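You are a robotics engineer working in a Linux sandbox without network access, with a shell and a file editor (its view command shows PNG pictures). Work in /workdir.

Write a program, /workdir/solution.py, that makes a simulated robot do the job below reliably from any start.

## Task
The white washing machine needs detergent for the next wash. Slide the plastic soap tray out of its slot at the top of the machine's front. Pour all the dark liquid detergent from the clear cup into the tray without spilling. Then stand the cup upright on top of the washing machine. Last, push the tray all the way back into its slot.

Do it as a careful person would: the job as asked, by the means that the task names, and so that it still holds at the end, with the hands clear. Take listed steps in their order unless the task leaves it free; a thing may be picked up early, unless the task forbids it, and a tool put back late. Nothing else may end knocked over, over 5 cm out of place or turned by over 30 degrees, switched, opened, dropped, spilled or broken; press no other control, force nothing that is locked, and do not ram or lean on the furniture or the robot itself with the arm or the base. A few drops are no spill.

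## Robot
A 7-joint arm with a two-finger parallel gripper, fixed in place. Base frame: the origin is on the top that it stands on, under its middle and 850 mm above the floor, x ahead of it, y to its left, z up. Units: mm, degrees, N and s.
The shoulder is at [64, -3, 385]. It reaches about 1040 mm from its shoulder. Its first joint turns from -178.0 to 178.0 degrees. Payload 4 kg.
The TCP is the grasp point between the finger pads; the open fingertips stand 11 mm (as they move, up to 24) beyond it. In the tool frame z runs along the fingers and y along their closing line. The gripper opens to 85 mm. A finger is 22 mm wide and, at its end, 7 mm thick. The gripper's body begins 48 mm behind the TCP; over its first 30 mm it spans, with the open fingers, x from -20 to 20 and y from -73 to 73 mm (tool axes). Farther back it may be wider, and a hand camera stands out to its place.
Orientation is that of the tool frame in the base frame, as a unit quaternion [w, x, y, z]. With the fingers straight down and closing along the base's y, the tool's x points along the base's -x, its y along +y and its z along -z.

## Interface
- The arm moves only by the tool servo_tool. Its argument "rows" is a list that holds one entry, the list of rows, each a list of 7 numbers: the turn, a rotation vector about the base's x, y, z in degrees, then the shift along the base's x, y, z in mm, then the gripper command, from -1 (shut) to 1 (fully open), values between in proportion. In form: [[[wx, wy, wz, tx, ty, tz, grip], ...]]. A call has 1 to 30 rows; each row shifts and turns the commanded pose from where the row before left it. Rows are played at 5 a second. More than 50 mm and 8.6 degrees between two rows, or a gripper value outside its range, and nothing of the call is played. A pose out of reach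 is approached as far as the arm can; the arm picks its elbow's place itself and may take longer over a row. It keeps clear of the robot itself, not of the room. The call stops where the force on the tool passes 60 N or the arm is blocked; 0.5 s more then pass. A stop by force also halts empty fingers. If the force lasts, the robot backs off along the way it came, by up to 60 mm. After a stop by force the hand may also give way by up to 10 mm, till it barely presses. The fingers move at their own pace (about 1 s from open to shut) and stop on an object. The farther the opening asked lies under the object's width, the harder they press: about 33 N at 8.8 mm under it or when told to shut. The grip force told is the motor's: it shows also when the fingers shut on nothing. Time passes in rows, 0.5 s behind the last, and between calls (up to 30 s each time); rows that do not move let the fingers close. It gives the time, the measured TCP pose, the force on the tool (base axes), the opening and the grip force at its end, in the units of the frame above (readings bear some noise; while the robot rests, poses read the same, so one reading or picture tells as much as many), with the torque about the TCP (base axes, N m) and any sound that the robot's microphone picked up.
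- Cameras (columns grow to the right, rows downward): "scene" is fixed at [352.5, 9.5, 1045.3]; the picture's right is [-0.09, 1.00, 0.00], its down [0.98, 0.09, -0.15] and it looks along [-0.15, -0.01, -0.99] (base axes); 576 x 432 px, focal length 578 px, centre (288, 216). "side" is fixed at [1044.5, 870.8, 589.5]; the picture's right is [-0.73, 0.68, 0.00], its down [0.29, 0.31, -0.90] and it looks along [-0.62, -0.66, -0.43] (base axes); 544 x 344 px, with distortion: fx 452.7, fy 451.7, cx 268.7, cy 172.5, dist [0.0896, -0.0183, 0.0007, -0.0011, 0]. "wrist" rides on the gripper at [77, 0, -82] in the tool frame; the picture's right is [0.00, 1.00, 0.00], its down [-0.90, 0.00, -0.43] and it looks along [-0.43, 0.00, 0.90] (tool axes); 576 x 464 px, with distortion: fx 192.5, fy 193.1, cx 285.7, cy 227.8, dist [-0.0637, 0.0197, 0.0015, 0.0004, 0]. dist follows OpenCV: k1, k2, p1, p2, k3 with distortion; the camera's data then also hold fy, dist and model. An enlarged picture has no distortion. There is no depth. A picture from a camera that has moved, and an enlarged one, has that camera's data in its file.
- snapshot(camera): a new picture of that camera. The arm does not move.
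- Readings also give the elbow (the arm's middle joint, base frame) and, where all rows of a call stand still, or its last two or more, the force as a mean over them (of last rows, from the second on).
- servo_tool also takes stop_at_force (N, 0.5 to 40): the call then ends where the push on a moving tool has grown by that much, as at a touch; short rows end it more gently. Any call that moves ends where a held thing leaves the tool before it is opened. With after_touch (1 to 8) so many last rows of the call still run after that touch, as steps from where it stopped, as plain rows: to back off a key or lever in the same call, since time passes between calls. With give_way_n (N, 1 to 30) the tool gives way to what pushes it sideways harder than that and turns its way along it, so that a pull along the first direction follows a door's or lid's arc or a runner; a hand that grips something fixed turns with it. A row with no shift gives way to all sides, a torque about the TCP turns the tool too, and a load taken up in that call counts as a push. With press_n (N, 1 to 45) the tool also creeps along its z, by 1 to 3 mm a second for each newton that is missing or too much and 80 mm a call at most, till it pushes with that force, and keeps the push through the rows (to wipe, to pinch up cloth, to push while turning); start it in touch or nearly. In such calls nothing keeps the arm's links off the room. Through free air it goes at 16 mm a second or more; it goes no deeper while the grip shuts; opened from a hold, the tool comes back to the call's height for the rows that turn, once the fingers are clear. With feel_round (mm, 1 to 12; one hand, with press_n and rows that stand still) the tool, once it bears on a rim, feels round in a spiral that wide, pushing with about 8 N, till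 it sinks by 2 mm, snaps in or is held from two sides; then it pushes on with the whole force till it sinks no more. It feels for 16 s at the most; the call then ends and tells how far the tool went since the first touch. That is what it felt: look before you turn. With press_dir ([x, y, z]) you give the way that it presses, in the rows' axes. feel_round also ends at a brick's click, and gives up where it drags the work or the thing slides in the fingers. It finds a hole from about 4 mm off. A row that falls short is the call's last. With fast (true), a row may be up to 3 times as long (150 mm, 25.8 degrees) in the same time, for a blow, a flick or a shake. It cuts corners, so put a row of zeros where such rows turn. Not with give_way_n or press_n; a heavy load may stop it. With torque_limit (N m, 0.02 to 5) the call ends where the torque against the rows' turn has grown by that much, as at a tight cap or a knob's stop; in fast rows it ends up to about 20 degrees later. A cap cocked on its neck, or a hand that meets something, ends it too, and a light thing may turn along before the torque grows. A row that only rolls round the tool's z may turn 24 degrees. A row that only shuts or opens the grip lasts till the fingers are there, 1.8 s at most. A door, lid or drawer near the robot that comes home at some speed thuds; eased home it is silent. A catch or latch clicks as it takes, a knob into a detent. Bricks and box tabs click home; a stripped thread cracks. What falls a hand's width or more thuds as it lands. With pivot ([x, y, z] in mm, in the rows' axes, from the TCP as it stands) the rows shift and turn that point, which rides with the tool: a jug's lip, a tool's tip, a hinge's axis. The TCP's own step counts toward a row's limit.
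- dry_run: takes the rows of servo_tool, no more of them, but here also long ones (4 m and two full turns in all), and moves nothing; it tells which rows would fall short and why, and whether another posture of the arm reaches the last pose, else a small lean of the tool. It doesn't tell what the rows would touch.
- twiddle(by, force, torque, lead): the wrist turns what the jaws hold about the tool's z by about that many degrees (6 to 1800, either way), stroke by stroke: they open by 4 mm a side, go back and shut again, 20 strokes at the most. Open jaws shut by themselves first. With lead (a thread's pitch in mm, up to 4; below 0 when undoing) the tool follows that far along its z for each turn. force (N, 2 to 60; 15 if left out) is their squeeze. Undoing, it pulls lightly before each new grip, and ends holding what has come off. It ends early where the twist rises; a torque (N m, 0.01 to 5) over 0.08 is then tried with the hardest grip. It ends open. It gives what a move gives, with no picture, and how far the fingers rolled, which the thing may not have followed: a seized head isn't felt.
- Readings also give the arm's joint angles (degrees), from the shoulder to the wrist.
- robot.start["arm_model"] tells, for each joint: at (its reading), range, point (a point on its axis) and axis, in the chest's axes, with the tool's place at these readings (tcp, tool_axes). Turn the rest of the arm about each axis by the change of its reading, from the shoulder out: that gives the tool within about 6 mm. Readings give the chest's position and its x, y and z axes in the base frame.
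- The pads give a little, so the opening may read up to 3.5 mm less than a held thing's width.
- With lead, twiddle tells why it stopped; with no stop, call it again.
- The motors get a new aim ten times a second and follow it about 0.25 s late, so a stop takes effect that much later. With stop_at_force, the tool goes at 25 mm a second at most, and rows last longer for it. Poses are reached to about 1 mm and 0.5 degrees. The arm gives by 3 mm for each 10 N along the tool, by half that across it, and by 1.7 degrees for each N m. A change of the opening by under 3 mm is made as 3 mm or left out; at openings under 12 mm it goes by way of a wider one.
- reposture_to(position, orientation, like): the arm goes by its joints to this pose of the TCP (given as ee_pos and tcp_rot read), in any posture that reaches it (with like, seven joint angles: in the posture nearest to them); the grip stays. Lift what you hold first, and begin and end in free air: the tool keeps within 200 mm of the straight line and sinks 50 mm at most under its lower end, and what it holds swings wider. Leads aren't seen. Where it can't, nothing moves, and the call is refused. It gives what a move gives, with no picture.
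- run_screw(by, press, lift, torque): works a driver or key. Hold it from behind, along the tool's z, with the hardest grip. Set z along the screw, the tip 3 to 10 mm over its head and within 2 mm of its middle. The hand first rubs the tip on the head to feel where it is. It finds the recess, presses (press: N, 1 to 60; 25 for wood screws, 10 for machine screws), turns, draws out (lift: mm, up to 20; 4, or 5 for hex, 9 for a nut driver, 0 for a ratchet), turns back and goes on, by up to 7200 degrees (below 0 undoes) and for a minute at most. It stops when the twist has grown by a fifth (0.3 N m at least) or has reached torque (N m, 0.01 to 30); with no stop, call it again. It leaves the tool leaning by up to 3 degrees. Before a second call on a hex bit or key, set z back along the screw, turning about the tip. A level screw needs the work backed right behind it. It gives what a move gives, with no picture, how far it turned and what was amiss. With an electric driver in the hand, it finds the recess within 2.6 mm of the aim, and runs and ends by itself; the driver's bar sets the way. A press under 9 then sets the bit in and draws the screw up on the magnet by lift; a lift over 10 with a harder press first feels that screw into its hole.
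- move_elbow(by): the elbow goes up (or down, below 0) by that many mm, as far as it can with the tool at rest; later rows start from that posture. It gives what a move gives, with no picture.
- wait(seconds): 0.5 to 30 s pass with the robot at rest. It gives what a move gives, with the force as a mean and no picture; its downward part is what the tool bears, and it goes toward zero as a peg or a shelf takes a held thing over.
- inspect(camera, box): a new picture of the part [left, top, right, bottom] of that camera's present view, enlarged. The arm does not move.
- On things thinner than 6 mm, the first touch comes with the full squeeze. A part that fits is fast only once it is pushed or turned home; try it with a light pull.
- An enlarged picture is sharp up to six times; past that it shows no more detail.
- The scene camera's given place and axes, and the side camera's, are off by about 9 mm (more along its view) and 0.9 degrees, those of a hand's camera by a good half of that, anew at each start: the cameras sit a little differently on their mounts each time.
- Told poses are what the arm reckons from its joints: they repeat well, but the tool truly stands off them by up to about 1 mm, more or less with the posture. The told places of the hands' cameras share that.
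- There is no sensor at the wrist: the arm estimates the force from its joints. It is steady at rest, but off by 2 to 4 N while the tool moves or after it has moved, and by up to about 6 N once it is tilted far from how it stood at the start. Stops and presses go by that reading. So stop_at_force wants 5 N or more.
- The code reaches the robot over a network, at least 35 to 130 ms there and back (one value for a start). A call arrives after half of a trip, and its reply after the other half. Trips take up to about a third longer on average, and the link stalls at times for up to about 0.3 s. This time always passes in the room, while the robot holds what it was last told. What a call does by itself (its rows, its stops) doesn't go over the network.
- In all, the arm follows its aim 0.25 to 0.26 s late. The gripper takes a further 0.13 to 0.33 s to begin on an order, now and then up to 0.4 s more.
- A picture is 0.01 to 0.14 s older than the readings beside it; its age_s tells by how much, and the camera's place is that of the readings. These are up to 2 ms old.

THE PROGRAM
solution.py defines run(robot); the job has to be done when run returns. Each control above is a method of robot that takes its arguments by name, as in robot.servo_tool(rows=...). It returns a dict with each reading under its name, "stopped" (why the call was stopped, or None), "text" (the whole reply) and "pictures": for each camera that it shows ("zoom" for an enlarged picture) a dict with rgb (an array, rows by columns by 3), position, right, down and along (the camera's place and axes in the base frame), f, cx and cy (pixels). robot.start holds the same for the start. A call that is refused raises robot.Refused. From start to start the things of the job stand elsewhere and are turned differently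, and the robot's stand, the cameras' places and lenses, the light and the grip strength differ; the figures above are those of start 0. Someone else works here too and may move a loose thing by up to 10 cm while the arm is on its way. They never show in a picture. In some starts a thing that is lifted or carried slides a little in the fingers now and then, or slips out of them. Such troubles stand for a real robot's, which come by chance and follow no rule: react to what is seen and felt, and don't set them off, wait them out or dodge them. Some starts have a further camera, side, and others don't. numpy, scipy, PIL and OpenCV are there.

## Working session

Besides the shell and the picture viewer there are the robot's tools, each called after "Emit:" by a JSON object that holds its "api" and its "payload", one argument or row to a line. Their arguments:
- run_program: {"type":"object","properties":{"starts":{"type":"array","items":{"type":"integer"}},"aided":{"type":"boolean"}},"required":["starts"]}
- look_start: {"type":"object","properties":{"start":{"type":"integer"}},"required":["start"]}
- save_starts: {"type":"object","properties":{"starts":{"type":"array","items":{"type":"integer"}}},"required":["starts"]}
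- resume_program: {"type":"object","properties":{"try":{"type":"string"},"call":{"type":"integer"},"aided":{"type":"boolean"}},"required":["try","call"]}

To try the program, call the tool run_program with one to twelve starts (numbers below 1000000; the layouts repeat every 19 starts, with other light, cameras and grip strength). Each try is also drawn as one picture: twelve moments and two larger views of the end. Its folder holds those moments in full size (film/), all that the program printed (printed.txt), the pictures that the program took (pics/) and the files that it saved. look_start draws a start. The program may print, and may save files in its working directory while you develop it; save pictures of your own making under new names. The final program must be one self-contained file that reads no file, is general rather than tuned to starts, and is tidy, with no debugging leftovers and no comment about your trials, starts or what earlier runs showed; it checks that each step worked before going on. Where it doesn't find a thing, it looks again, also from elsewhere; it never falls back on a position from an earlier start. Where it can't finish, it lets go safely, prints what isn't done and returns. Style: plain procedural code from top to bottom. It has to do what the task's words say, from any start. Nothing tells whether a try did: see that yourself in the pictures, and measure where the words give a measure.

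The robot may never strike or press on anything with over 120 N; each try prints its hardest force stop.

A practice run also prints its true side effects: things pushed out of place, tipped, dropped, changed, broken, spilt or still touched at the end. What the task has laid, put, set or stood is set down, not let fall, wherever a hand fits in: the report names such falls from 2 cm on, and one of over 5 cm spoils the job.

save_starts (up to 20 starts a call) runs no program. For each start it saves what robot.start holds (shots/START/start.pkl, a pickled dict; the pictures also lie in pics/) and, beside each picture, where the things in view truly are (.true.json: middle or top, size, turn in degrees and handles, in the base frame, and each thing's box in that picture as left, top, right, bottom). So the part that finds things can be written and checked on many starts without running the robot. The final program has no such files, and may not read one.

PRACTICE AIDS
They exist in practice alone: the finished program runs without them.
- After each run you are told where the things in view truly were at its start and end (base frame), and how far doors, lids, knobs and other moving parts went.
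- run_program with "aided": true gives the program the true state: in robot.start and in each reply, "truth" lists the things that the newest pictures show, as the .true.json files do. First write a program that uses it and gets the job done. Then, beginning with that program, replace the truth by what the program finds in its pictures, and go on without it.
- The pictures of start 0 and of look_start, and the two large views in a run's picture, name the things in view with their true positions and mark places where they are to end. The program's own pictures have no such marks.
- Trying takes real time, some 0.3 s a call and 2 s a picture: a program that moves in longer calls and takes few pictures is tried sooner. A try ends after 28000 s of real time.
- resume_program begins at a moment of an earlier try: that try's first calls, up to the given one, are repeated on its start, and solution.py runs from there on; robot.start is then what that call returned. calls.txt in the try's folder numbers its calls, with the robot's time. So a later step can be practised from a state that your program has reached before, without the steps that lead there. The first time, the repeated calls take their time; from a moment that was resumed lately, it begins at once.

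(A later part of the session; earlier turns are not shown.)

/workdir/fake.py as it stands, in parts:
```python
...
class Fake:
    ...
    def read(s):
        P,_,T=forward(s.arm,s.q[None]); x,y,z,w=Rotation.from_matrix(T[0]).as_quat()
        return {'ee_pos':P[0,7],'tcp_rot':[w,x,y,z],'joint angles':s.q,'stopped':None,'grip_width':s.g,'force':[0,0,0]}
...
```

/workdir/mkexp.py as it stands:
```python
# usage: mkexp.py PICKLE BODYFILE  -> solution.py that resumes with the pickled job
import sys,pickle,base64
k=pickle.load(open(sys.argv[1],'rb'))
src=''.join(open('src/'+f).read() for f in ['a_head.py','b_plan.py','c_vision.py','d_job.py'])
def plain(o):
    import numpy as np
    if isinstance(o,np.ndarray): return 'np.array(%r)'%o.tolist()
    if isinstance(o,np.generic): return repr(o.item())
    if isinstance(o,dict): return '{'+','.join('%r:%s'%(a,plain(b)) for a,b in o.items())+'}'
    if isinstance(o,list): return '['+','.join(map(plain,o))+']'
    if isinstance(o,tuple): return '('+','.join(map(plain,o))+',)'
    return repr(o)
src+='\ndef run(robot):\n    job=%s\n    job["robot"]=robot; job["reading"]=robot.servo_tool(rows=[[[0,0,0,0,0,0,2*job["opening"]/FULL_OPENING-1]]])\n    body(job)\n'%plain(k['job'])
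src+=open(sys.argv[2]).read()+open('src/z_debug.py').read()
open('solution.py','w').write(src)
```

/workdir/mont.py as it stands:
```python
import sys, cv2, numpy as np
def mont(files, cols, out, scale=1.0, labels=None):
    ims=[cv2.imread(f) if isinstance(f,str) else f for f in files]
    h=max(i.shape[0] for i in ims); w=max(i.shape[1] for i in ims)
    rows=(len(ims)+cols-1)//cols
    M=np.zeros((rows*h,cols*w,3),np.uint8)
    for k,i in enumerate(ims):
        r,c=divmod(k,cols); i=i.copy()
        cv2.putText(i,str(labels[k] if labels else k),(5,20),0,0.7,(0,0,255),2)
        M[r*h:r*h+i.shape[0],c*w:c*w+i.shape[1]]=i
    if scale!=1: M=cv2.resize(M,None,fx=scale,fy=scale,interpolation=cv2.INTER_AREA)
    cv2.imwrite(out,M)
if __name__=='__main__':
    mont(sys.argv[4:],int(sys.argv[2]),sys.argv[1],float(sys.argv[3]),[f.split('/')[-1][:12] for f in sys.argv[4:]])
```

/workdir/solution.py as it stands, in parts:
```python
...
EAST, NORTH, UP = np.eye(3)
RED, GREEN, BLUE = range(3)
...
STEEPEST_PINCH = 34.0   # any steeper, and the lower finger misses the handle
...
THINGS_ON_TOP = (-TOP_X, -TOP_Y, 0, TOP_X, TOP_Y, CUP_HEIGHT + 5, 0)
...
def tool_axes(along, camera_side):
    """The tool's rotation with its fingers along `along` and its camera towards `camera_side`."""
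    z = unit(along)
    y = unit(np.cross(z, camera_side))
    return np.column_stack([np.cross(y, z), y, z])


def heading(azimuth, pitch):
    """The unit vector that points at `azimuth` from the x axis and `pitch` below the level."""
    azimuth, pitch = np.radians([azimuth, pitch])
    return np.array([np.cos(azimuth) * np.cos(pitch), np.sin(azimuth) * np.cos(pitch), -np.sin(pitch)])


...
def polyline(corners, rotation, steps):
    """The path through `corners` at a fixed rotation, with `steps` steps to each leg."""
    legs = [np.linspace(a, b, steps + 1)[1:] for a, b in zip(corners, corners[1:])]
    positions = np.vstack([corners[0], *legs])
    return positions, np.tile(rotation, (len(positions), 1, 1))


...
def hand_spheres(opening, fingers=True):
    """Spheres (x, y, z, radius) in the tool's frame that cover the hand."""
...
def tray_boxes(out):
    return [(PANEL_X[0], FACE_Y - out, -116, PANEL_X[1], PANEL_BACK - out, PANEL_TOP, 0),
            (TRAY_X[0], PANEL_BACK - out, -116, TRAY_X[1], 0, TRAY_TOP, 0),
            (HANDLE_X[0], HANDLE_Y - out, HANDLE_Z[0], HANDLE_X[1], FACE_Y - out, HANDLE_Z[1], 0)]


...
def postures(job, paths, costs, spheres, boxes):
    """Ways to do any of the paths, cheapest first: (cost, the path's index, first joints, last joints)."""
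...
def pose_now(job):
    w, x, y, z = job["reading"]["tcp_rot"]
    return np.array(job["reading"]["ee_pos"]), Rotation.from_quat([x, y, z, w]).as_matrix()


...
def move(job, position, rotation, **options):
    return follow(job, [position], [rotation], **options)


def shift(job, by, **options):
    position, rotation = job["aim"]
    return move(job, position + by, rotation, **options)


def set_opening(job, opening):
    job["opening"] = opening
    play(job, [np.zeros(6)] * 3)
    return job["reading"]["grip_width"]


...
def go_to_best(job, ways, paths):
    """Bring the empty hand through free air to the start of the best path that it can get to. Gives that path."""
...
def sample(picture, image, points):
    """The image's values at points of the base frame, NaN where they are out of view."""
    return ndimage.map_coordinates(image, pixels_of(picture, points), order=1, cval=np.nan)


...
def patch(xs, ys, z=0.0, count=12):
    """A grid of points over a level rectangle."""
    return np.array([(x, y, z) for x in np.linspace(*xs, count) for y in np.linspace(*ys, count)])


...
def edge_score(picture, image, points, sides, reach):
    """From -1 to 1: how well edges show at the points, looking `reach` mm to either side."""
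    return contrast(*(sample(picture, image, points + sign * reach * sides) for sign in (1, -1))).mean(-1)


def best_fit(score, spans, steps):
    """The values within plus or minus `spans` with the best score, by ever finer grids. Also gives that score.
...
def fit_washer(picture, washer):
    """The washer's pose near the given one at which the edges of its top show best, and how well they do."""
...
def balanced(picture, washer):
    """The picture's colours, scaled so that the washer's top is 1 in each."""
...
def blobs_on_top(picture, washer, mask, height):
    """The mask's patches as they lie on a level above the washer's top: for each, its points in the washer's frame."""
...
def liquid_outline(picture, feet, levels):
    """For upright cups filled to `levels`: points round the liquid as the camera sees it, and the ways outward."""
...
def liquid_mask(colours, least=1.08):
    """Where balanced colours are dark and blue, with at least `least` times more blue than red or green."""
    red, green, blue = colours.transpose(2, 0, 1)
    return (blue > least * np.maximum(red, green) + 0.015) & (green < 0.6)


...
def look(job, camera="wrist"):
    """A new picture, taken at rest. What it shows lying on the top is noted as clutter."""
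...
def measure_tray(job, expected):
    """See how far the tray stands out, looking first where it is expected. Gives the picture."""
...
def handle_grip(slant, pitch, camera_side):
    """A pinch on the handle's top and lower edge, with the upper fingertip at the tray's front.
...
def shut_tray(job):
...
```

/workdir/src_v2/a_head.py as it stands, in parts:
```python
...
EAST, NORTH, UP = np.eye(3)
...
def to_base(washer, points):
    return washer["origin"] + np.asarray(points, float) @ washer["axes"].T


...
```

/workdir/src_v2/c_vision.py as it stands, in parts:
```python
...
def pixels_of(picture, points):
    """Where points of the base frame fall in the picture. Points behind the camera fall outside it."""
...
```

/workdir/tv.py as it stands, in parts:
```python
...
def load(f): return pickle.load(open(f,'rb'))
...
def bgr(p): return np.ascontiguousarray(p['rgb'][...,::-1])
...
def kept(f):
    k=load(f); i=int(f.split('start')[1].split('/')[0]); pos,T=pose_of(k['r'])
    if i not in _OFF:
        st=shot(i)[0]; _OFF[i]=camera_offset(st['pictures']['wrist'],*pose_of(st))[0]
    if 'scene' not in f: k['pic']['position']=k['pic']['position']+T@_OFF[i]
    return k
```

Emit:
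{"api": "run_program", "payload": {
  "starts": [49,102,104,105,107,108,109,110]
}}

```text
start 49: the program ran to its end; ended at 294 s after 143 calls; force stops 0; side effects: none; picture: runs/030_start49/film.png
truly, at the start (base frame, mm): apron washer soap drawer middle [193.0, 324.0, -80.0], slid to 0.0 (shut 0.0, open 200.0); blending cup middle [301.0, 165.0, 48.0], turned 97.0 degrees; apron washer top top [202.0, 53.0, 0.0], turned -135.0 degrees; sponge middle [173.0, -39.0, 16.0]
truly, at the end (base frame, mm): apron washer soap drawer middle [193.0, 324.0, -80.0], slid to 0.0 (shut 0.0, open 200.0); blending cup middle [347.0, 200.0, 48.0], turned 111.0 degrees; apron washer top top [202.0, 53.0, 0.0], turned -135.0 degrees; apron washer program dial middle [0.0, 261.0, -73.0], turned to -0.0 degrees (shut 0.0, open 315.0); apron dryer start button middle [247.0, 524.0, -89.0], slid to -0.0 (shut 0.0, open 2.0); sponge middle [173.0, -39.0, 16.0]; apron dryer power button middle [321.0, 598.0, -89.0], slid to -0.0 (shut 0.0, open 2.0); apron washer power button middle [-103.0, 146.0, -89.0], slid to -0.0 (shut 0.0, open 2.0)
truly, parts that move: apron washer soap drawer slides from 0 (shut) to 200 (open) mm: 0 at the start, 0 to 200 on the way, 0 at the end; apron dryer start button slides from 0 (shut) to 2 (open) mm: -0 at the start, -0 to -0 on the way, -0 at the end; apron washer program dial turns from 0 (shut) to 315 (open) degrees: -0 at the start, -0 to -0 on the way, -0 at the end; apron dryer power button slides from 0 (shut) to 2 (open) mm: -0 at the start, -0 to -0 on the way, -0 at the end; apron washer power button slides from 0 (shut) to 2 (open) mm: -0 at the start, -0 to -0 on the way, -0 at the end; apron washer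 start button slides from 0 (shut) to 2 (open) mm: -0 at the start, -0 to -0 on the way, -0 at the end; apron washer door turns from 0 (shut) to 130 (open) degrees: 0 at the start, 0 to 0 on the way, 0 at the end; apron dryer program dial turns from 0 (shut) to 315 (open) degrees: -0 at the start, -0 to -0 on the way, -0 at the end
fit_tray (-0.5, 0.66); fit_tray (21.0, 0.81); fit_tray (63.0, 0.79); fit_tray (199.5, 0.57); empty_cup_in (0.81, ([349.1, 199.0], 1)); fit_tray (199.5, 0.59); blueness 0.31; fit_tray (-1.0, 0.65); The detergent is in the tray, the cup stands on the washer and the tray is shut.

start 102: the program ran to its end; ended at 225 s after 104 calls; force stops 0; side effects: none; picture: runs/030_start102/film.png
truly, at the start (base frame, mm): apron washer soap drawer middle [534.0, -43.0, -80.0], slid to 0.0 (shut 0.0, open 200.0); blending cup middle [592.0, 88.0, 48.0], turned 87.0 degrees; apron washer top top [720.0, 155.0, 0.0], turned 0.0 degrees; apron dryer start button middle [355.0, -146.0, -89.0], slid to -0.0 (shut 0.0, open 2.0); apron dryer power button middle [250.0, -146.0, -89.0], slid to -0.0 (shut 0.0, open 2.0)
truly, at the end (base frame, mm): apron washer soap drawer middle [534.0, -43.0, -80.0], slid to 0.0 (shut 0.0, open 200.0); blending cup middle [693.0, 154.0, 48.0], turned 73.0 degrees; apron washer top top [720.0, 155.0, 0.0], turned 0.0 degrees; apron washer program dial middle [715.0, -135.0, -73.0], turned to -0.0 degrees (shut 0.0, open 315.0); apron dryer start button middle [355.0, -146.0, -89.0], slid to -0.0 (shut 0.0, open 2.0); apron washer power button middle [870.0, -127.0, -89.0], slid to -0.0 (shut 0.0, open 2.0)
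truly, parts that move: apron washer soap drawer slides from 0 (shut) to 200 (open) mm: 0 at the start, 0 to 200 on the way, 0 at the end; apron dryer start button slides from 0 (shut) to 2 (open) mm: -0 at the start, -0 to -0 on the way, -0 at the end; apron dryer power button slides from 0 (shut) to 2 (open) mm: -0 at the start, -0 to -0 on the way, -0 at the end; apron washer program dial turns from 0 (shut) to 315 (open) degrees: -0 at the start, -0 to -0 on the way, -0 at the end; apron washer power button slides from 0 (shut) to 2 (open) mm: -0 at the start, -0 to -0 on the way, -0 at the end; apron washer start button slides from 0 (shut) to 2 (open) mm: -0 at the start, -0 to -0 on the way, -0 at the end; apron dryer program dial turns from 0 (shut) to 315 (open) degrees: -0 at the start, -0 to -0 on the way, -0 at the end; apron washer door turns from 0 (shut) to 130 (open) degrees: 0 at the start, 0 to 0 on the way, 0 at the end
fit_tray (72.5, 0.76); fit_tray (199.5, 0.58); empty_cup_in (0.88, ([692.4, 156.5], 2)); fit_tray (199.5, 0.57); blueness 0.31; fit_tray (-1.0, 0.65); The detergent is in the tray, the cup stands on the washer and the tray is shut.

start 104: the program ran to its end; ended at 251 s after 112 calls; force stops 0; side effects: none; picture: runs/030_start104/film.png
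truly, at the start (base frame, mm): apron washer soap drawer middle [408.0, 348.0, -80.0], slid to 0.0 (shut 0.0, open 200.0); blending cup middle [589.0, 648.0, 48.0], turned 126.0 degrees; apron washer top top [400.0, 619.0, 0.0], turned 45.0 degrees; apron dryer start button middle [354.0, 148.0, -89.0], slid to -0.0 (shut 0.0, open 2.0); apron washer program dial middle [601.0, 411.0, -73.0], turned to -0.0 degrees (shut 0.0, open 315.0); apron dryer power button middle [280.0, 73.0, -89.0], slid to -0.0 (shut 0.0, open 2.0)
truly, at the end (base frame, mm): apron washer soap drawer middle [408.0, 348.0, -80.0], slid to 0.0 (shut 0.0, open 200.0); blending cup middle [374.0, 598.0, 48.0], turned 139.0 degrees; apron washer top top [400.0, 619.0, 0.0], turned 45.0 degrees; apron washer program dial middle [601.0, 411.0, -73.0], turned to -0.0 degrees (shut 0.0, open 315.0); apron dryer start button middle [354.0, 148.0, -89.0], slid to -0.0 (shut 0.0, open 2.0); apron dryer power button middle [280.0, 73.0, -89.0], slid to -0.0 (shut 0.0, open 2.0); apron washer power button middle [704.0, 526.0, -89.0], slid to -0.0 (shut 0.0, open 2.0)
truly, parts that move: apron washer soap drawer slides from 0 (shut) to 200 (open) mm: 0 at the start, 0 to 200 on the way, 0 at the end; apron dryer start button slides from 0 (shut) to 2 (open) mm: -0 at the start, -0 to -0 on the way, -0 at the end; apron washer program dial turns from 0 (shut) to 315 (open) degrees: -0 at the start, -0 to -0 on the way, -0 at the end; apron dryer power button slides from 0 (shut) to 2 (open) mm: -0 at the start, -0 to -0 on the way, -0 at the end; apron washer power button slides from 0 (shut) to 2 (open) mm: -0 at the start, -0 to -0 on the way, -0 at the end; apron washer start button slides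 from 0 (shut) to 2 (open) mm: -0 at the start, -0 to -0 on the way, -0 at the end; apron washer door turns from 0 (shut) to 130 (open) degrees: 0 at the start, 0 to 0 on the way, 0 at the end; apron dryer program dial turns from 0 (shut) to 315 (open) degrees: -0 at the start, -0 to -0 on the way, -0 at the end
fit_tray (73.0, 0.76); fit_tray (199.0, 0.62); empty_cup_in (0.92, ([374.2, 599.3], 1)); fit_tray (199.5, 0.59); blueness 0.62; fit_tray (-0.5, 0.61); The detergent is in the tray, the cup stands on the washer and the tray is shut.

start 105: the program ran to its end; ended at 236 s after 108 calls; force stops 0; side effects: none; picture: runs/030_start105/film.png
truly, at the start (base frame, mm): apron washer soap drawer middle [444.0, 242.0, -80.0], slid to 0.0 (shut 0.0, open 200.0); blending cup middle [657.0, 598.0, 48.0], turned -59.0 degrees; apron washer top top [435.0, 513.0, 0.0], turned 45.0 degrees; apron dryer start button middle [390.0, 42.0, -89.0], slid to -0.0 (shut 0.0, open 2.0)
truly, at the end (base frame, mm): apron washer soap drawer middle [444.0, 242.0, -80.0], slid to 0.0 (shut 0.0, open 200.0); blending cup middle [412.0, 495.0, 48.0], turned -40.0 degrees; apron washer top top [435.0, 513.0, 0.0], turned 45.0 degrees; apron washer program dial middle [636.0, 305.0, -73.0], turned to -0.0 degrees (shut 0.0, open 315.0); apron dryer start button middle [390.0, 42.0, -89.0], slid to -0.0 (shut 0.0, open 2.0); apron washer power button middle [740.0, 420.0, -89.0], slid to -0.0 (shut 0.0, open 2.0)
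truly, parts that move: apron washer soap drawer slides from 0 (shut) to 200 (open) mm: 0 at the start, 0 to 200 on the way, 0 at the end; apron dryer start button slides from 0 (shut) to 2 (open) mm: -0 at the start, -0 to -0 on the way, -0 at the end; apron washer program dial turns from 0 (shut) to 315 (open) degrees: -0 at the start, -0 to -0 on the way, -0 at the end; apron dryer power button slides from 0 (shut) to 2 (open) mm: -0 at the start, -0 to -0 on the way, -0 at the end; apron washer power button slides from 0 (shut) to 2 (open) mm: -0 at the start, -0 to -0 on the way, -0 at the end; apron dryer program dial turns from 0 (shut) to 315 (open) degrees: -0 at the start, -0 to -0 on the way, -0 at the end; apron washer door turns from 0 (shut) to 130 (open) degrees: 0 at the start, 0 to 0 on the way, 0 at the end; apron washer start button slides from 0 (shut) to 2 (open) mm: -0 at the start, -0 to -0 on the way, -0 at the end
fit_tray (71.5, 0.77); fit_tray (198.5, 0.63); empty_cup_in (0.86, ([408.8, 496.7], 4)); fit_tray (199.0, 0.62); blueness 0.61; fit_tray (-1.5, 0.63); The detergent is in the tray, the cup stands on the washer and the tray is shut.

start 107: the program ran to its end; ended at 246 s after 111 calls; force stops 0; side effects: none; picture: runs/030_start107/film.png
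truly, at the start (base frame, mm): apron washer soap drawer middle [444.0, 312.0, -80.0], slid to 0.0 (shut 0.0, open 200.0); blending cup middle [185.0, 519.0, 48.0], turned -162.0 degrees; apron washer top top [435.0, 583.0, 0.0], turned 45.0 degrees; apron washer program dial middle [636.0, 375.0, -73.0], turned to -0.0 degrees (shut 0.0, open 315.0); apron dryer start button middle [390.0, 112.0, -89.0], slid to -0.0 (shut 0.0, open 2.0); apron washer power button middle [740.0, 491.0, -89.0], slid to -0.0 (shut 0.0, open 2.0); apron dryer power button middle [316.0, 38.0, -89.0], slid to -0.0 (shut 0.0, open 2.0)
truly, at the end (base frame, mm): apron washer soap drawer middle [444.0, 312.0, -80.0], slid to 0.0 (shut 0.0, open 200.0); blending cup middle [500.0, 568.0, 48.0], turned 131.0 degrees; apron washer top top [435.0, 583.0, 0.0], turned 45.0 degrees; apron washer program dial middle [636.0, 375.0, -73.0], turned to -0.0 degrees (shut 0.0, open 315.0); apron dryer start button middle [390.0, 112.0, -89.0], slid to -0.0 (shut 0.0, open 2.0); apron dryer power button middle [316.0, 38.0, -89.0], slid to -0.0 (shut 0.0, open 2.0); apron washer power button middle [740.0, 491.0, -89.0], slid to -0.0 (shut 0.0, open 2.0)
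truly, parts that move: apron washer soap drawer slides from 0 (shut) to 200 (open) mm: 0 at the start, 0 to 200 on the way, 0 at the end; apron washer program dial turns from 0 (shut) to 315 (open) degrees: -0 at the start, -0 to -0 on the way, -0 at the end; apron dryer start button slides from 0 (shut) to 2 (open) mm: -0 at the start, -0 to -0 on the way, -0 at the end; apron washer power button slides from 0 (shut) to 2 (open) mm: -0 at the start, -0 to -0 on the way, -0 at the end; apron dryer power button slides from 0 (shut) to 2 (open) mm: -0 at the start, -0 to -0 on the way, -0 at the end; apron washer start button slides from 0 (shut) to 2 (open) mm: -0 at the start, -0 to -0 on the way, -0 at the end; apron washer door turns from 0 (shut) to 130 (open) degrees: 0 at the start, 0 to 0 on the way, 0 at the end; apron dryer program dial turns from 0 (shut) to 315 (open) degrees: -0 at the start, -0 to -0 on the way, -0 at the end
fit_tray (71.5, 0.78); fit_tray (199.0, 0.59); empty_cup_in (0.84, ([502.9, 568.5], 2)); fit_tray (199.0, 0.59); blueness 0.31; fit_tray (0.0, 0.63); The detergent is in the tray, the cup stands on the washer and the tray is shut.

start 108: the program ran to its end; ended at 240 s after 108 calls; force stops 0; side effects: none; picture: runs/030_start108/film.png
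truly, at the start (base frame, mm): apron washer soap drawer middle [408.0, 277.0, -80.0], slid to 0.0 (shut 0.0, open 200.0); blending cup middle [421.0, 436.0, 48.0], turned 41.0 degrees; apron washer top top [399.0, 548.0, 0.0], turned 45.0 degrees; sponge middle [376.0, 588.0, 16.0]; apron dryer start button middle [354.0, 77.0, -89.0], slid to -0.0 (shut 0.0, open 2.0); apron washer program dial middle [601.0, 340.0, -73.0], turned to -0.0 degrees (shut 0.0, open 315.0); apron dryer power button middle [280.0, 3.0, -89.0], slid to -0.0 (shut 0.0, open 2.0)
truly, at the end (base frame, mm): apron washer soap drawer middle [408.0, 277.0, -80.0], slid to 0.0 (shut 0.0, open 200.0); blending cup middle [673.0, 572.0, 48.0], turned -9.0 degrees; apron washer top top [399.0, 548.0, 0.0], turned 45.0 degrees; apron washer program dial middle [601.0, 340.0, -73.0], turned to -0.0 degrees (shut 0.0, open 315.0); sponge middle [376.0, 588.0, 16.0]; apron dryer start button middle [354.0, 77.0, -89.0], slid to -0.0 (shut 0.0, open 2.0); apron dryer power button middle [280.0, 3.0, -89.0], slid to -0.0 (shut 0.0, open 2.0); apron washer power button middle [704.0, 455.0, -89.0], slid to -0.0 (shut 0.0, open 2.0)
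truly, parts that move: apron washer soap drawer slides from 0 (shut) to 200 (open) mm: 0 at the start, 0 to 200 on the way, 0 at the end; apron dryer start button slides from 0 (shut) to 2 (open) mm: -0 at the start, -0 to -0 on the way, -0 at the end; apron washer program dial turns from 0 (shut) to 315 (open) degrees: -0 at the start, -0 to -0 on the way, -0 at the end; apron dryer power button slides from 0 (shut) to 2 (open) mm: -0 at the start, -0 to -0 on the way, -0 at the end; apron washer power button slides from 0 (shut) to 2 (open) mm: -0 at the start, -0 to -0 on the way, -0 at the end; apron washer start button slides from 0 (shut) to 2 (open) mm: -0 at the start, -0 to -0 on the way, -0 at the end; apron washer door turns from 0 (shut) to 130 (open) degrees: 0 at the start, 0 to 0 on the way, 0 at the end; apron dryer program dial turns from 0 (shut) to 315 (open) degrees: -0 at the start, -0 to -0 on the way, -0 at the end
fit_tray (72.0, 0.74); fit_tray (199.0, 0.57); empty_cup_in (0.92, ([674.5, 570.7], 1)); fit_tray (198.5, 0.55); blueness 0.62; fit_tray (-1.0, 0.63); The detergent is in the tray, the cup stands on the washer and the tray is shut.

start 109: the program ran to its end; ended at 250 s after 110 calls; force stops 0; side effects: none; picture: runs/030_start109/film.png
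truly, at the start (base frame, mm): apron washer soap drawer middle [408.0, 348.0, -80.0], slid to 0.0 (shut 0.0, open 200.0); blending cup middle [537.0, 455.0, 48.0], turned -76.0 degrees; apron washer top top [399.0, 619.0, 0.0], turned 45.0 degrees; sponge middle [544.0, 658.0, 16.0]
truly, at the end (base frame, mm): apron washer soap drawer middle [408.0, 348.0, -80.0], slid to 0.0 (shut 0.0, open 200.0); blending cup middle [292.0, 682.0, 48.0], turned -108.0 degrees; apron washer top top [399.0, 619.0, 0.0], turned 45.0 degrees; apron washer program dial middle [601.0, 411.0, -73.0], turned to -0.0 degrees (shut 0.0, open 315.0); apron dryer start button middle [354.0, 148.0, -89.0], slid to -0.0 (shut 0.0, open 2.0); sponge middle [544.0, 658.0, 16.0]; apron dryer power button middle [280.0, 73.0, -89.0], slid to -0.0 (shut 0.0, open 2.0); apron washer power button middle [704.0, 526.0, -89.0], slid to -0.0 (shut 0.0, open 2.0)
truly, parts that move: apron washer soap drawer slides from 0 (shut) to 200 (open) mm: 0 at the start, 0 to 200 on the way, 0 at the end; apron washer program dial turns from 0 (shut) to 315 (open) degrees: -0 at the start, -0 to -0 on the way, -0 at the end; apron dryer start button slides from 0 (shut) to 2 (open) mm: -0 at the start, -0 to -0 on the way, -0 at the end; apron dryer power button slides from 0 (shut) to 2 (open) mm: -0 at the start, -0 to -0 on the way, -0 at the end; apron washer power button slides from 0 (shut) to 2 (open) mm: -0 at the start, -0 to -0 on the way, -0 at the end; apron washer start button slides from 0 (shut) to 2 (open) mm: -0 at the start, -0 to -0 on the way, -0 at the end; apron washer door turns from 0 (shut) to 130 (open) degrees: 0 at the start, 0 to 0 on the way, 0 at the end; apron dryer program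 dial turns from 0 (shut) to 315 (open) degrees: -0 at the start, -0 to -0 on the way, -0 at the end
fit_tray (74.5, 0.73); fit_tray (200.5, 0.67); empty_cup_in (0.87, ([292.9, 686.8], 1)); fit_tray (200.0, 0.67); blueness 0.31; fit_tray (1.0, 0.61); The detergent is in the tray, the cup stands on the washer and the tray is shut.

start 110: the program ran to its end; ended at 249 s after 114 calls; force stops 0; side effects: none; picture: runs/030_start110/film.png
truly, at the start (base frame, mm): apron washer soap drawer middle [373.0, 312.0, -80.0], slid to 0.0 (shut 0.0, open 200.0); blending cup middle [440.0, 580.0, 48.0], turned 167.0 degrees; apron washer top top [364.0, 583.0, 0.0], turned 45.0 degrees; paint rag middle [2.0, 493.0, 590.0], its own corners [[-65.0, 407.0, 448.0], [88.0, 559.0, 445.0], [59.0, 586.0, 504.0], [-91.0, 429.0, 505.0]], 11% lying open; sponge middle [401.0, 684.0, 16.0]
truly, at the end (base frame, mm): apron washer soap drawer middle [373.0, 312.0, -80.0], slid to 0.0 (shut 0.0, open 200.0); blending cup middle [557.0, 521.0, 48.0], turned 103.0 degrees; apron washer top top [364.0, 583.0, 0.0], turned 45.0 degrees; apron washer program dial middle [565.0, 375.0, -73.0], turned to -0.0 degrees (shut 0.0, open 315.0); apron dryer start button middle [319.0, 112.0, -89.0], slid to -0.0 (shut 0.0, open 2.0); sponge middle [401.0, 684.0, 16.0]; apron washer power button middle [669.0, 491.0, -89.0], slid to -0.0 (shut 0.0, open 2.0)
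truly, parts that move: apron washer soap drawer slides from 0 (shut) to 200 (open) mm: 0 at the start, 0 to 200 on the way, 0 at the end; apron dryer start button slides from 0 (shut) to 2 (open) mm: -0 at the start, -0 to -0 on the way, -0 at the end; apron washer program dial turns from 0 (shut) to 315 (open) degrees: -0 at the start, -0 to -0 on the way, -0 at the end; apron washer power button slides from 0 (shut) to 2 (open) mm: -0 at the start, -0 to -0 on the way, -0 at the end; apron washer door turns from 0 (shut) to 130 (open) degrees: 0 at the start, 0 to 0 on the way, 0 at the end; apron dryer program dial turns from 0 (shut) to 315 (open) degrees: -0 at the start, -0 to -0 on the way, -0 at the end; apron dryer power button slides from 0 (shut) to 2 (open) mm: -0 at the start, -0 to -0 on the way, -0 at the end; apron washer start button slides from 0 (shut) to 2 (open) mm: -0 at the start, -0 to -0 on the way, -0 at the end
fit_tray (73.5, 0.81); fit_tray (200.5, 0.59); empty_cup_in (0.86, ([559.4, 528.2], 6)); fit_tray (200.0, 0.57); blueness 0.31; fit_tray (-1.0, 0.65); The detergent is in the tray, the cup stands on the washer and the tray is shut.
```

```bash
cd /workdir && ls runs/030_start102/*.pkl | tr '\n' ' '; python3 - <<'E'
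exec(open('tv.py').read())
ims=[]
for d in sorted(glob.glob('runs/030_start*')):
    fs=sorted(glob.glob(d+'/k*_pour_wrist.pkl'))
    for f in fs:
        im=cv2.resize(bgr(load(f)['pic'])[130:330,190:390],None,fx=1.3,fy=1.3,interpolation=cv2.INTER_CUBIC)
        cv2.putText(im,d.split('start')[1],(5,20),0,.6,(0,0,255),2); ims.append(im)
print(len(ims)); mont(ims,4,'v/a.png')
E
grep -c "held thing\|left the tool" runs/030_*/log.txt
```

```text
runs/030_start102/k001_locate_washer_wrist.pkl runs/030_start102/k002_measure_tray_wrist.pkl runs/030_start102/k003_measure_tray_wrist.pkl runs/030_start102/k004_find_cup_scene.pkl runs/030_start102/k005_take_cup_wrist.pkl runs/030_start102/k006_take_cup_wrist.pkl runs/030_start102/k007_take_cup_wrist.pkl runs/030_start102/k008_take_cup_wrist.pkl runs/030_start102/k009_pour_wrist.pkl runs/030_start102/k010_pour_wrist.pkl runs/030_start102/k011_stand_cup_scene.pkl runs/030_start102/k012_empty_cup_wrist.pkl runs/030_start102/k013_check_cup_wrist.pkl runs/030_start102/k014_measure_tray_wrist.pkl runs/030_start102/k015_measure_tray_wrist.pkl 16
runs/030_start102/log.txt:0
runs/030_start104/log.txt:0
runs/030_start105/log.txt:0
runs/030_start107/log.txt:0
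runs/030_start108/log.txt:0
runs/030_start109/log.txt:0
runs/030_start110/log.txt:0
runs/030_start49/log.txt:1
```

View /workdir/v/a.png

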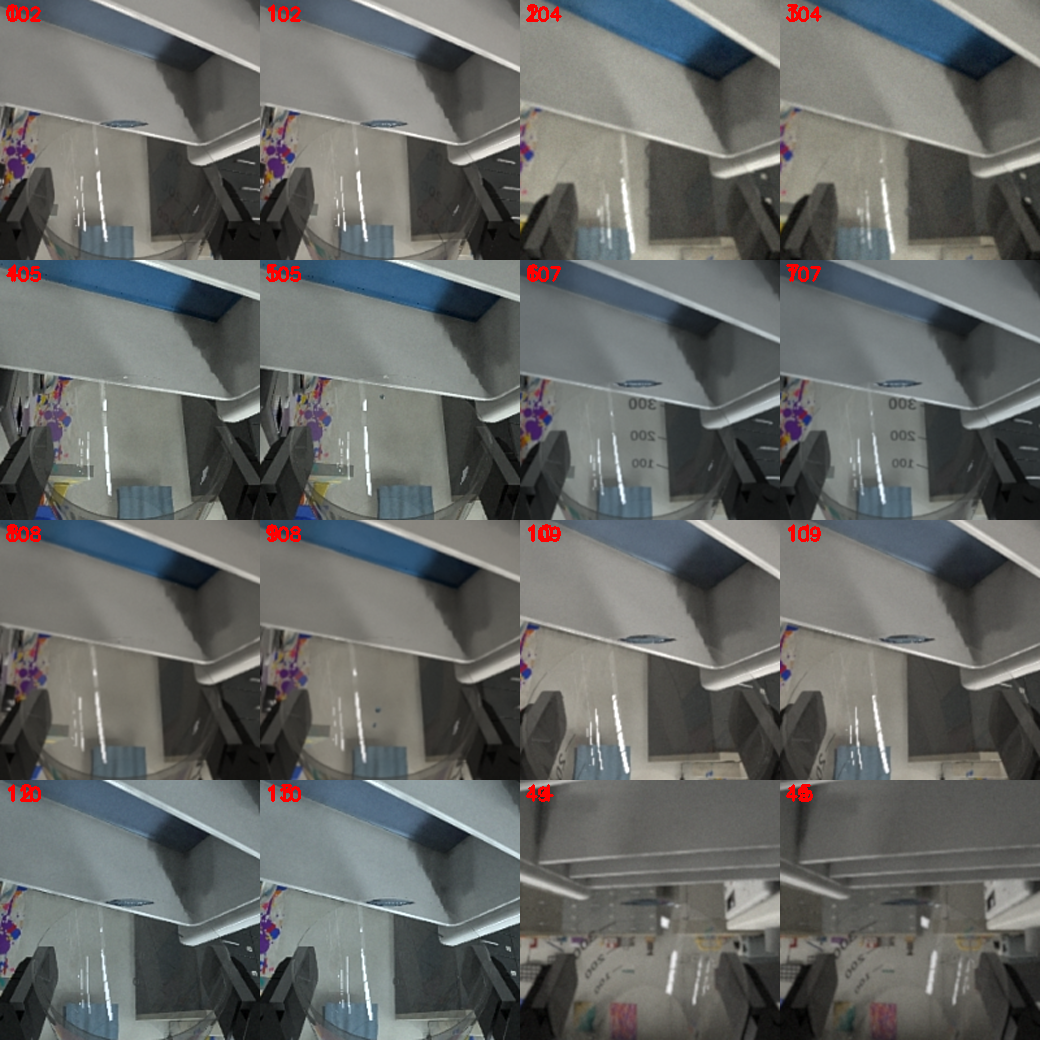

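```bash
cd /workdir && python3 - <<'E'
exec(open('tv.py').read())
ims=[]
for d in sorted(glob.glob('runs/030_start*')):
    k=load(sorted(glob.glob(d+'/k*_check_cup_wrist.pkl'))[0]); p=k['pic']; r,c=pixels_of(p,k['job']['cup']+40*UP); r,c=int(r),int(c)
    im=cv2.copyMakeBorder(bgr(p),80,80,80,80,0)[r+10:r+150,c+10:c+150]
    im=cv2.resize(im,None,fx=1.8,fy=1.8,interpolation=cv2.INTER_CUBIC); cv2.putText(im,d.split('start')[1],(45,20),0,.6,(0,0,255),2); ims.append(im)
for d in sorted(glob.glob('runs/030_start*')):
    k=load(sorted(glob.glob(d+'/k*_measure_tray_wrist.pkl'))[-2]); p=k['pic']; r,c=pixels_of(p,to_base(k['job']['washer'],(-190,-370,-70))); r,c=int(r),int(c)
    im=cv2.copyMakeBorder(bgr(p),80,80,80,80,0)[r-10:r+170,c-10:c+170]
    im=cv2.resize(im,None,fx=1.4,fy=1.4,interpolation=cv2.INTER_CUBIC); cv2.putText(im,d.split('start')[1],(45,20),0,.6,(0,0,255),2); ims.append(im)
mont(ims,4,'v/a.png')
E
grep -B3 -A8 "held thing\|left the tool" runs/030_start49/log.txt | sed -E 's/ q\[[^]]*\]//' | cut -c1-190
```

```text
#10 23.3 open_tray/pull_handle servo p[-160.5, -346.3, -60.3] F[2, 3, 0] w45.1/0.0   
#11 25.6 open_tray/pull_handle servo p[-175.3, -315.2, -80.6] F[2, 3, 1] w45.1/0.1   
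#12 27.2 pull_handle/set_opening servo p[-175.2, -316.4, -81.6] F[0, 5, 0] w29.1/22.4   
#13 29.0 open_tray/pull_handle servo p[-175.9, -335.9, -80.2] F[3, 2, 2] w0.0/16.2 stopped in row 6: the held thing left the tool; the commanded pose is   
#14 30.9 pull_handle/set_opening servo p[-176.1, -335.9, -80.3] F[2, 2, 2] w45.1/0.1   
#15 31.9 open_tray/pull_handle servo p[-175.6, -346.9, -80.6] F[1, 2, 1] w45.1/0.0   
#16 33.3 open_tray/pull_handle servo p[-175.6, -347.2, -35.0] F[1, 3, 0] w45.1/0.1   
   > route 4
#17 35.3 open_tray/measure_tray repos p[-323.6, -337.0, 58.9] F[2, 3, 0] w45.1/0.1 dev 0   
#18 37.3 open_tray/measure_tray repos p[-486.5, -259.1, 226.8] F[2, 1, 1] w45.1/0.1 dev 1   
#19 39.2 open_tray/measure_tray repos p[-337.7, -235.1, 189.2] F[3, 3, -1] w45.1/0.1 dev 1   
#20 41.1 open_tray/measure_tray repos p[-190.0, -192.6, 175.8] F[1, 2, -1] w45.1/0.1 dev 2   
```

View /workdir/v/a.png

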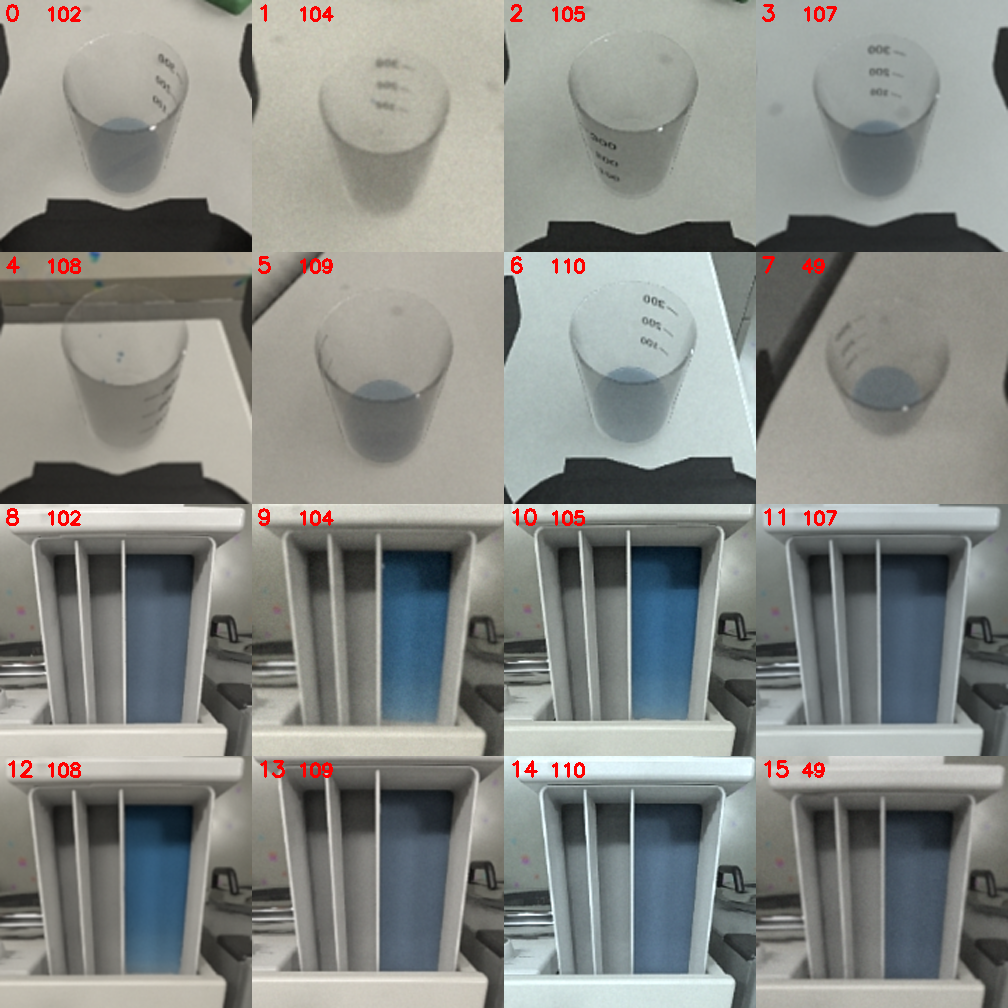

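```bash
cd /workdir && cat > t18.py <<'E'
exec(open('tv.py').read())
def probe(picture, washer):
    colours = balanced(picture, washer); liquid = liquid_mask(colours); out=[]
    image = (1.6 * colours[..., GREEN] - 0.6 * colours[..., BLUE]).clip(0.35, 0.9) + 0.2
    for blob in blobs_on_top(picture, washer, liquid, 15):
        middle = to_base(washer, blob.mean(0) * [1, 1, 0]); pixel = np.linalg.norm(picture["position"] - middle) / picture["f"]
        def score(changes, spacing):
            points, outward = liquid_outline(picture, middle + changes * [1, 1, 0], 35 + changes[:, 2])
            return edge_score(picture, image, points, outward, 1.3 * pixel + 0.5 * spacing)
        change, quality = best_fit(score, (44, 44, 22), 23); foot = middle + change * [1, 1, 0]
        pts=foot + patch((-18, 18), (-18, 18), 25 + change[2])
        out.append(dict(q=round(float(quality),2),level=round(35+change[2]),surf=round(float(np.nan_to_num(sample(picture, liquid * 1.0, pts)).mean()),2),green=round(float(np.nanmedian(sample(picture,colours[...,1],pts))),2)))
    return out
for d in sorted(glob.glob('runs/0[23][089]_start*')):
    fs=glob.glob(d+'/k*_empty_cup_wrist.pkl')
    if fs:
        k=load(fs[0]); k2=load(sorted(glob.glob(d+'/k*_take_cup_wrist.pkl'))[0])
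        print(d[5:],'after',probe(k['pic'],k['job']['washer']),'before',probe(k2['pic'],k['job']['washer']))
E
python3 t18.py
cat > e2.py <<'E'
def body(job):
    washer = job["washer"]; n = washer["axes"][:, 1]
    for lean_w, down in ((1, 0), (1, 4), (4, 0)):
        paths, costs, leans = [], [], []
        for slant, pitch, camera_side in product(range(-55, 56, 10), (3, 10, 17, 23, 27, 31), (-1, 1)):
            grip, tool, lean = handle_grip(slant, pitch, camera_side)
            away = grip - (25 + 33 - 0.65 * lean) * NORTH
            if lean < STEEPEST_PINCH:
                paths.append(polyline(to_base(washer, [grip - 40 * tool[:, 2], grip, grip - 25 * NORTH, away, away + 45 * UP]), washer["axes"] @ tool, 2)); costs.append(lean_w * lean / 8)
        set_opening(job, 45)
        corners, tools = go_to_best(job, postures(job, paths, costs, hand_spheres(45, False), [THINGS_ON_TOP]), paths)
        ready, grip, pulled, away, above = corners[::2]; tool = tools[0]
        move(job, ready, tool); move(job, grip, tool, step=5, stop_at_force=12); f0 = np.array(job["reading"]["force"]); w = set_opening(job, 0); g = job["reading"]["grip_force"]
        if down: shift(job, -down * UP, step=2)
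        out = []
        for i in range(9):
            shift(job, -2 * n, step=2); f = job["reading"]["force"] - f0
            out.append((round(float(f @ n)), round(float(f[2])), round(job["reading"]["grip_width"])))
        print("lean", np.degrees(np.arccos(abs(tool[2, 1]))).round(), "down", down, w, g, out)
        set_opening(job, 45); move(job, away, tool); move(job, above, tool); measure_tray(job, 0)
        if job["tray_out"] > 3: shut_tray(job)
E
python3 mkexp.py runs/030_start49/k001_locate_washer_wrist.pkl e2.py; sed -n 1,8p runs/030_start49/calls.txt | cut -c1-100; python3 - <<'E'
s=open('/workdir/solution.py').read()
s=s.replace("    body(job)\n","    job['washer']=fit_washer(look(job),job['washer'])[0]; body(job)\n")
open('/workdir/solution.py','w').write(s)
E
```

```text
028_start0 after [] before [{'q': 0.74, 'level': 22, 'surf': 0.99, 'green': 0.49}]
028_start3 after [] before [{'q': 0.75, 'level': 25, 'surf': 0.98, 'green': 0.39}]
029_start11 after [] before [{'q': 0.72, 'level': 28, 'surf': 0.86, 'green': 0.27}]
029_start30 after [] before [{'q': 0.7, 'level': 21, 'surf': 0.57, 'green': 0.47}]
030_start102 after [] before [{'q': 0.78, 'level': 21, 'surf': 0.97, 'green': 0.39}]
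030_start104 after [] before [{'q': 0.76, 'level': 21, 'surf': 0.96, 'green': 0.37}]
030_start105 after [] before [{'q': 0.82, 'level': 24, 'surf': 0.98, 'green': 0.36}]
030_start107 after [] before [{'q': 0.79, 'level': 22, 'surf': 0.99, 'green': 0.39}]
030_start108 after [] before [{'q': 0.79, 'level': 21, 'surf': 1.0, 'green': 0.4}]
030_start109 after [] before [{'q': 0.78, 'level': 27, 'surf': 0.99, 'green': 0.4}]
030_start110 after [] before [{'q': 0.77, 'level': 24, 'surf': 1.0, 'green': 0.42}]
030_start49 after [] before [{'q': 0.71, 'level': 18, 'surf': 0.54, 'green': 0.51}]
1 5.5 s reposture_to
2 8.1 s reposture_to
3 9.3 s servo_tool
4 10.1 s servo_tool
5 10.2 s snapshot
6 12.8 s servo_tool
7 16.6 s reposture_to
8 20.0 s reposture_to
```

Emit:
{"api": "resume_program", "payload": {
  "try": "runs/030_start49",
  "call": 5
}}

```text
start 49: the program ran to its end; ended at 128 s after 82 calls; force stops 0; side effects: none; picture: runs/031_start49/film.png
truly, at the start (base frame, mm): apron washer soap drawer middle [193.0, 324.0, -80.0], slid to 0.0 (shut 0.0, open 200.0); blending cup middle [301.0, 165.0, 48.0], turned 97.0 degrees; apron washer top top [202.0, 53.0, 0.0], turned -135.0 degrees; sponge middle [173.0, -39.0, 16.0]
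truly, at the end (base frame, mm): apron washer soap drawer middle [193.0, 324.0, -80.0], slid to 0.0 (shut 0.0, open 200.0); blending cup middle [301.0, 165.0, 48.0], turned 97.0 degrees; apron washer top top [202.0, 53.0, 0.0], turned -135.0 degrees; apron washer program dial middle [0.0, 261.0, -73.0], turned to -0.0 degrees (shut 0.0, open 315.0); apron dryer start button middle [247.0, 524.0, -89.0], slid to -0.0 (shut 0.0, open 2.0); sponge middle [173.0, -39.0, 16.0]; apron dryer power button middle [321.0, 598.0, -89.0], slid to -0.0 (shut 0.0, open 2.0); apron washer power button middle [-103.0, 146.0, -89.0], slid to -0.0 (shut 0.0, open 2.0)
truly, parts that move: apron washer soap drawer slides from 0 (shut) to 200 (open) mm: 0 at the start, 0 to 0.2 on the way, 0 at the end; apron dryer start button slides from 0 (shut) to 2 (open) mm: -0 at the start, -0 to -0 on the way, -0 at the end; apron washer program dial turns from 0 (shut) to 315 (open) degrees: -0 at the start, -0 to -0 on the way, -0 at the end; apron dryer power button slides from 0 (shut) to 2 (open) mm: -0 at the start, -0 to -0 on the way, -0 at the end; apron washer power button slides from 0 (shut) to 2 (open) mm: -0 at the start, -0 to -0 on the way, -0 at the end; apron washer start button slides from 0 (shut) to 2 (open) mm: -0 at the start, -0 to -0 on the way, -0 at the end; apron washer door turns from 0 (shut) to 130 (open) degrees: 0 at the start, 0 to 0 on the way, 0 at the end; apron dryer program dial turns from 0 (shut) to 315 (open) degrees: -0 at the start, -0 to -0 on the way, -0 at the end
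lean 34.0 down 0 30.0 22.1 [(3, 0, 30), (5, 0, 30), (9, 0, 30), (12, 0, 30), (8, 15, 18), (8, 23, 4), (10, 24, 2), (11, 25, 1), (-1, 2, 0)]
fit_tray (-1.0, 0.65); lean 34.0 down 4 29.1 22.5 [(1, 8, 29), (4, 8, 29), (8, 9, 29), (11, 9, 29), (15, 10, 29), (15, 9, 28), (12, 26, 10), (14, 30, 7), (17, 30, 4)]
fit_tray (-1.0, 0.65); lean 32.0 down 0 29.1 21.6 [(1, 0, 29), (6, 0, 29), (9, 0, 29), (11, 0, 29), (14, 0, 29), (-1, 2, 0), (0, 0, 0), (1, -2, 0), (1, -1, 0)]
fit_tray (-1.0, 0.66);
```

```bash
cd /workdir && cat > e3.py <<'E'
def body(job):
    washer = job["washer"]
    paths = []
    for slant in (55, 65, 45):
        for pitch in (5, 15, 25):
            tool = tool_axes(heading(90 - slant, pitch), -UP)
            paths.append(polyline([to_base(washer, np.array([-235, -325, -100]) - 60 * tool[:, 2])], washer["axes"] @ tool, 1))
    set_opening(job, 85)
    go_to_best(job, postures(job, paths, [0, 1, 2] * 3, hand_spheres(85), [THINGS_ON_TOP] + tray_boxes(0)), paths)
    p = look(job); r, c = pixels_of(p, to_base(washer, (-220, -297, -95)))
    z = job["robot"].inspect(camera="wrist", box=[int(c) - 80, int(r) - 64, int(c) + 80, int(r) + 64])["pictures"]["zoom"]["rgb"]
    from PIL import Image
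    Image.fromarray(z).save("zoomed.png")
E
python3 mkexp.py runs/030_start109/k002_measure_tray_wrist.pkl e3.py; python3 - <<'E'
s=open('/workdir/solution.py').read()
s=s.replace("    body(job)\n","    job['aim']=pose_now(job); job['tray_out']=0; body(job)\n")
open('/workdir/solution.py','w').write(s)
E
grep -n snapshot runs/030_start109/calls.txt | head -2
```

```text
8:8 19.5 s snapshot
27:27 60.9 s snapshot
```

Emit:
{"api": "resume_program", "payload": {
  "try": "runs/030_start109",
  "call": 4
}}

```text
start 109: the program ran to its end; ended at 26 s after 8 calls; force stops 0; side effects: none; picture: runs/032_start109/film.png
truly, at the start (base frame, mm): apron washer soap drawer middle [408.0, 348.0, -80.0], slid to 0.0 (shut 0.0, open 200.0); blending cup middle [537.0, 455.0, 48.0], turned -76.0 degrees; apron washer top top [399.0, 619.0, 0.0], turned 45.0 degrees; sponge middle [544.0, 658.0, 16.0]
truly, at the end (base frame, mm): apron washer soap drawer middle [408.0, 348.0, -80.0], slid to 0.0 (shut 0.0, open 200.0); blending cup middle [537.0, 455.0, 48.0], turned -76.0 degrees; apron washer top top [399.0, 619.0, 0.0], turned 45.0 degrees; apron dryer start button middle [354.0, 148.0, -89.0], slid to -0.0 (shut 0.0, open 2.0); apron dryer power button middle [280.0, 73.0, -89.0], slid to -0.0 (shut 0.0, open 2.0); apron washer program dial middle [601.0, 411.0, -73.0], turned to -0.0 degrees (shut 0.0, open 315.0); apron dryer program dial middle [176.0, -42.0, -73.0], turned to -0.0 degrees (shut 0.0, open 315.0); apron washer door middle [600.0, 421.0, -408.0], turned to 0.0 degrees (shut 0.0, open 130.0); apron washer power button middle [704.0, 526.0, -89.0], slid to -0.0 (shut 0.0, open 2.0)
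truly, parts that move: apron washer soap drawer slides from 0 (shut) to 200 (open) mm: 0 at the start, 0 to 0 on the way, 0 at the end; apron washer program dial turns from 0 (shut) to 315 (open) degrees: -0 at the start, -0 to -0 on the way, -0 at the end; apron dryer start button slides from 0 (shut) to 2 (open) mm: -0 at the start, -0 to -0 on the way, -0 at the end; apron dryer power button slides from 0 (shut) to 2 (open) mm: -0 at the start, -0 to -0 on the way, -0 at the end; apron washer power button slides from 0 (shut) to 2 (open) mm: -0 at the start, -0 to -0 on the way, -0 at the end; apron washer start button slides from 0 (shut) to 2 (open) mm: -0 at the start, -0 to -0 on the way, -0 at the end; apron dryer program dial turns from 0 (shut) to 315 (open) degrees: -0 at the start, -0 to -0 on the way, -0 at the end; apron washer door turns from 0 (shut) to 130 (open) degrees: 0 at the start, 0 to 0 on the way, 0 at the end
```

View /workdir/runs/032_start109/zoomed.png

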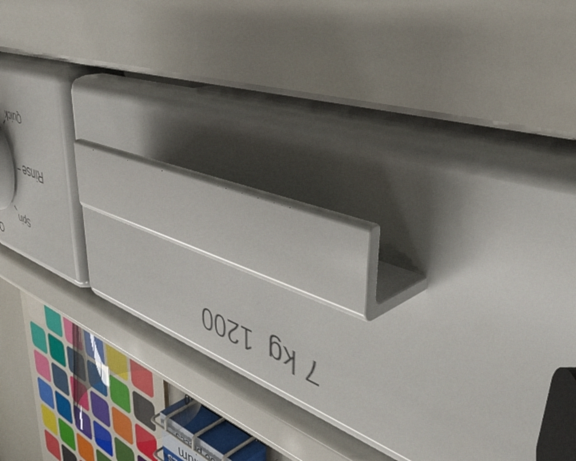

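```bash
cd /workdir && sed -i 's/for lean_w, down in ((1, 0), (1, 4), (4, 0)):/for lean_w, down in ((4, 7), (4, 11), (9, 0), (9, 6)):/; s/for i in range(9):/for i in range(11):/' e2.py && python3 mkexp.py runs/030_start49/k001_locate_washer_wrist.pkl e2.py; python3 - <<'E'
s=open('/workdir/solution.py').read()
s=s.replace("    body(job)\n","    job['washer']=fit_washer(look(job),job['washer'])[0]; body(job)\n")
open('/workdir/solution.py','w').write(s)
E
```

```text
(no output)
```

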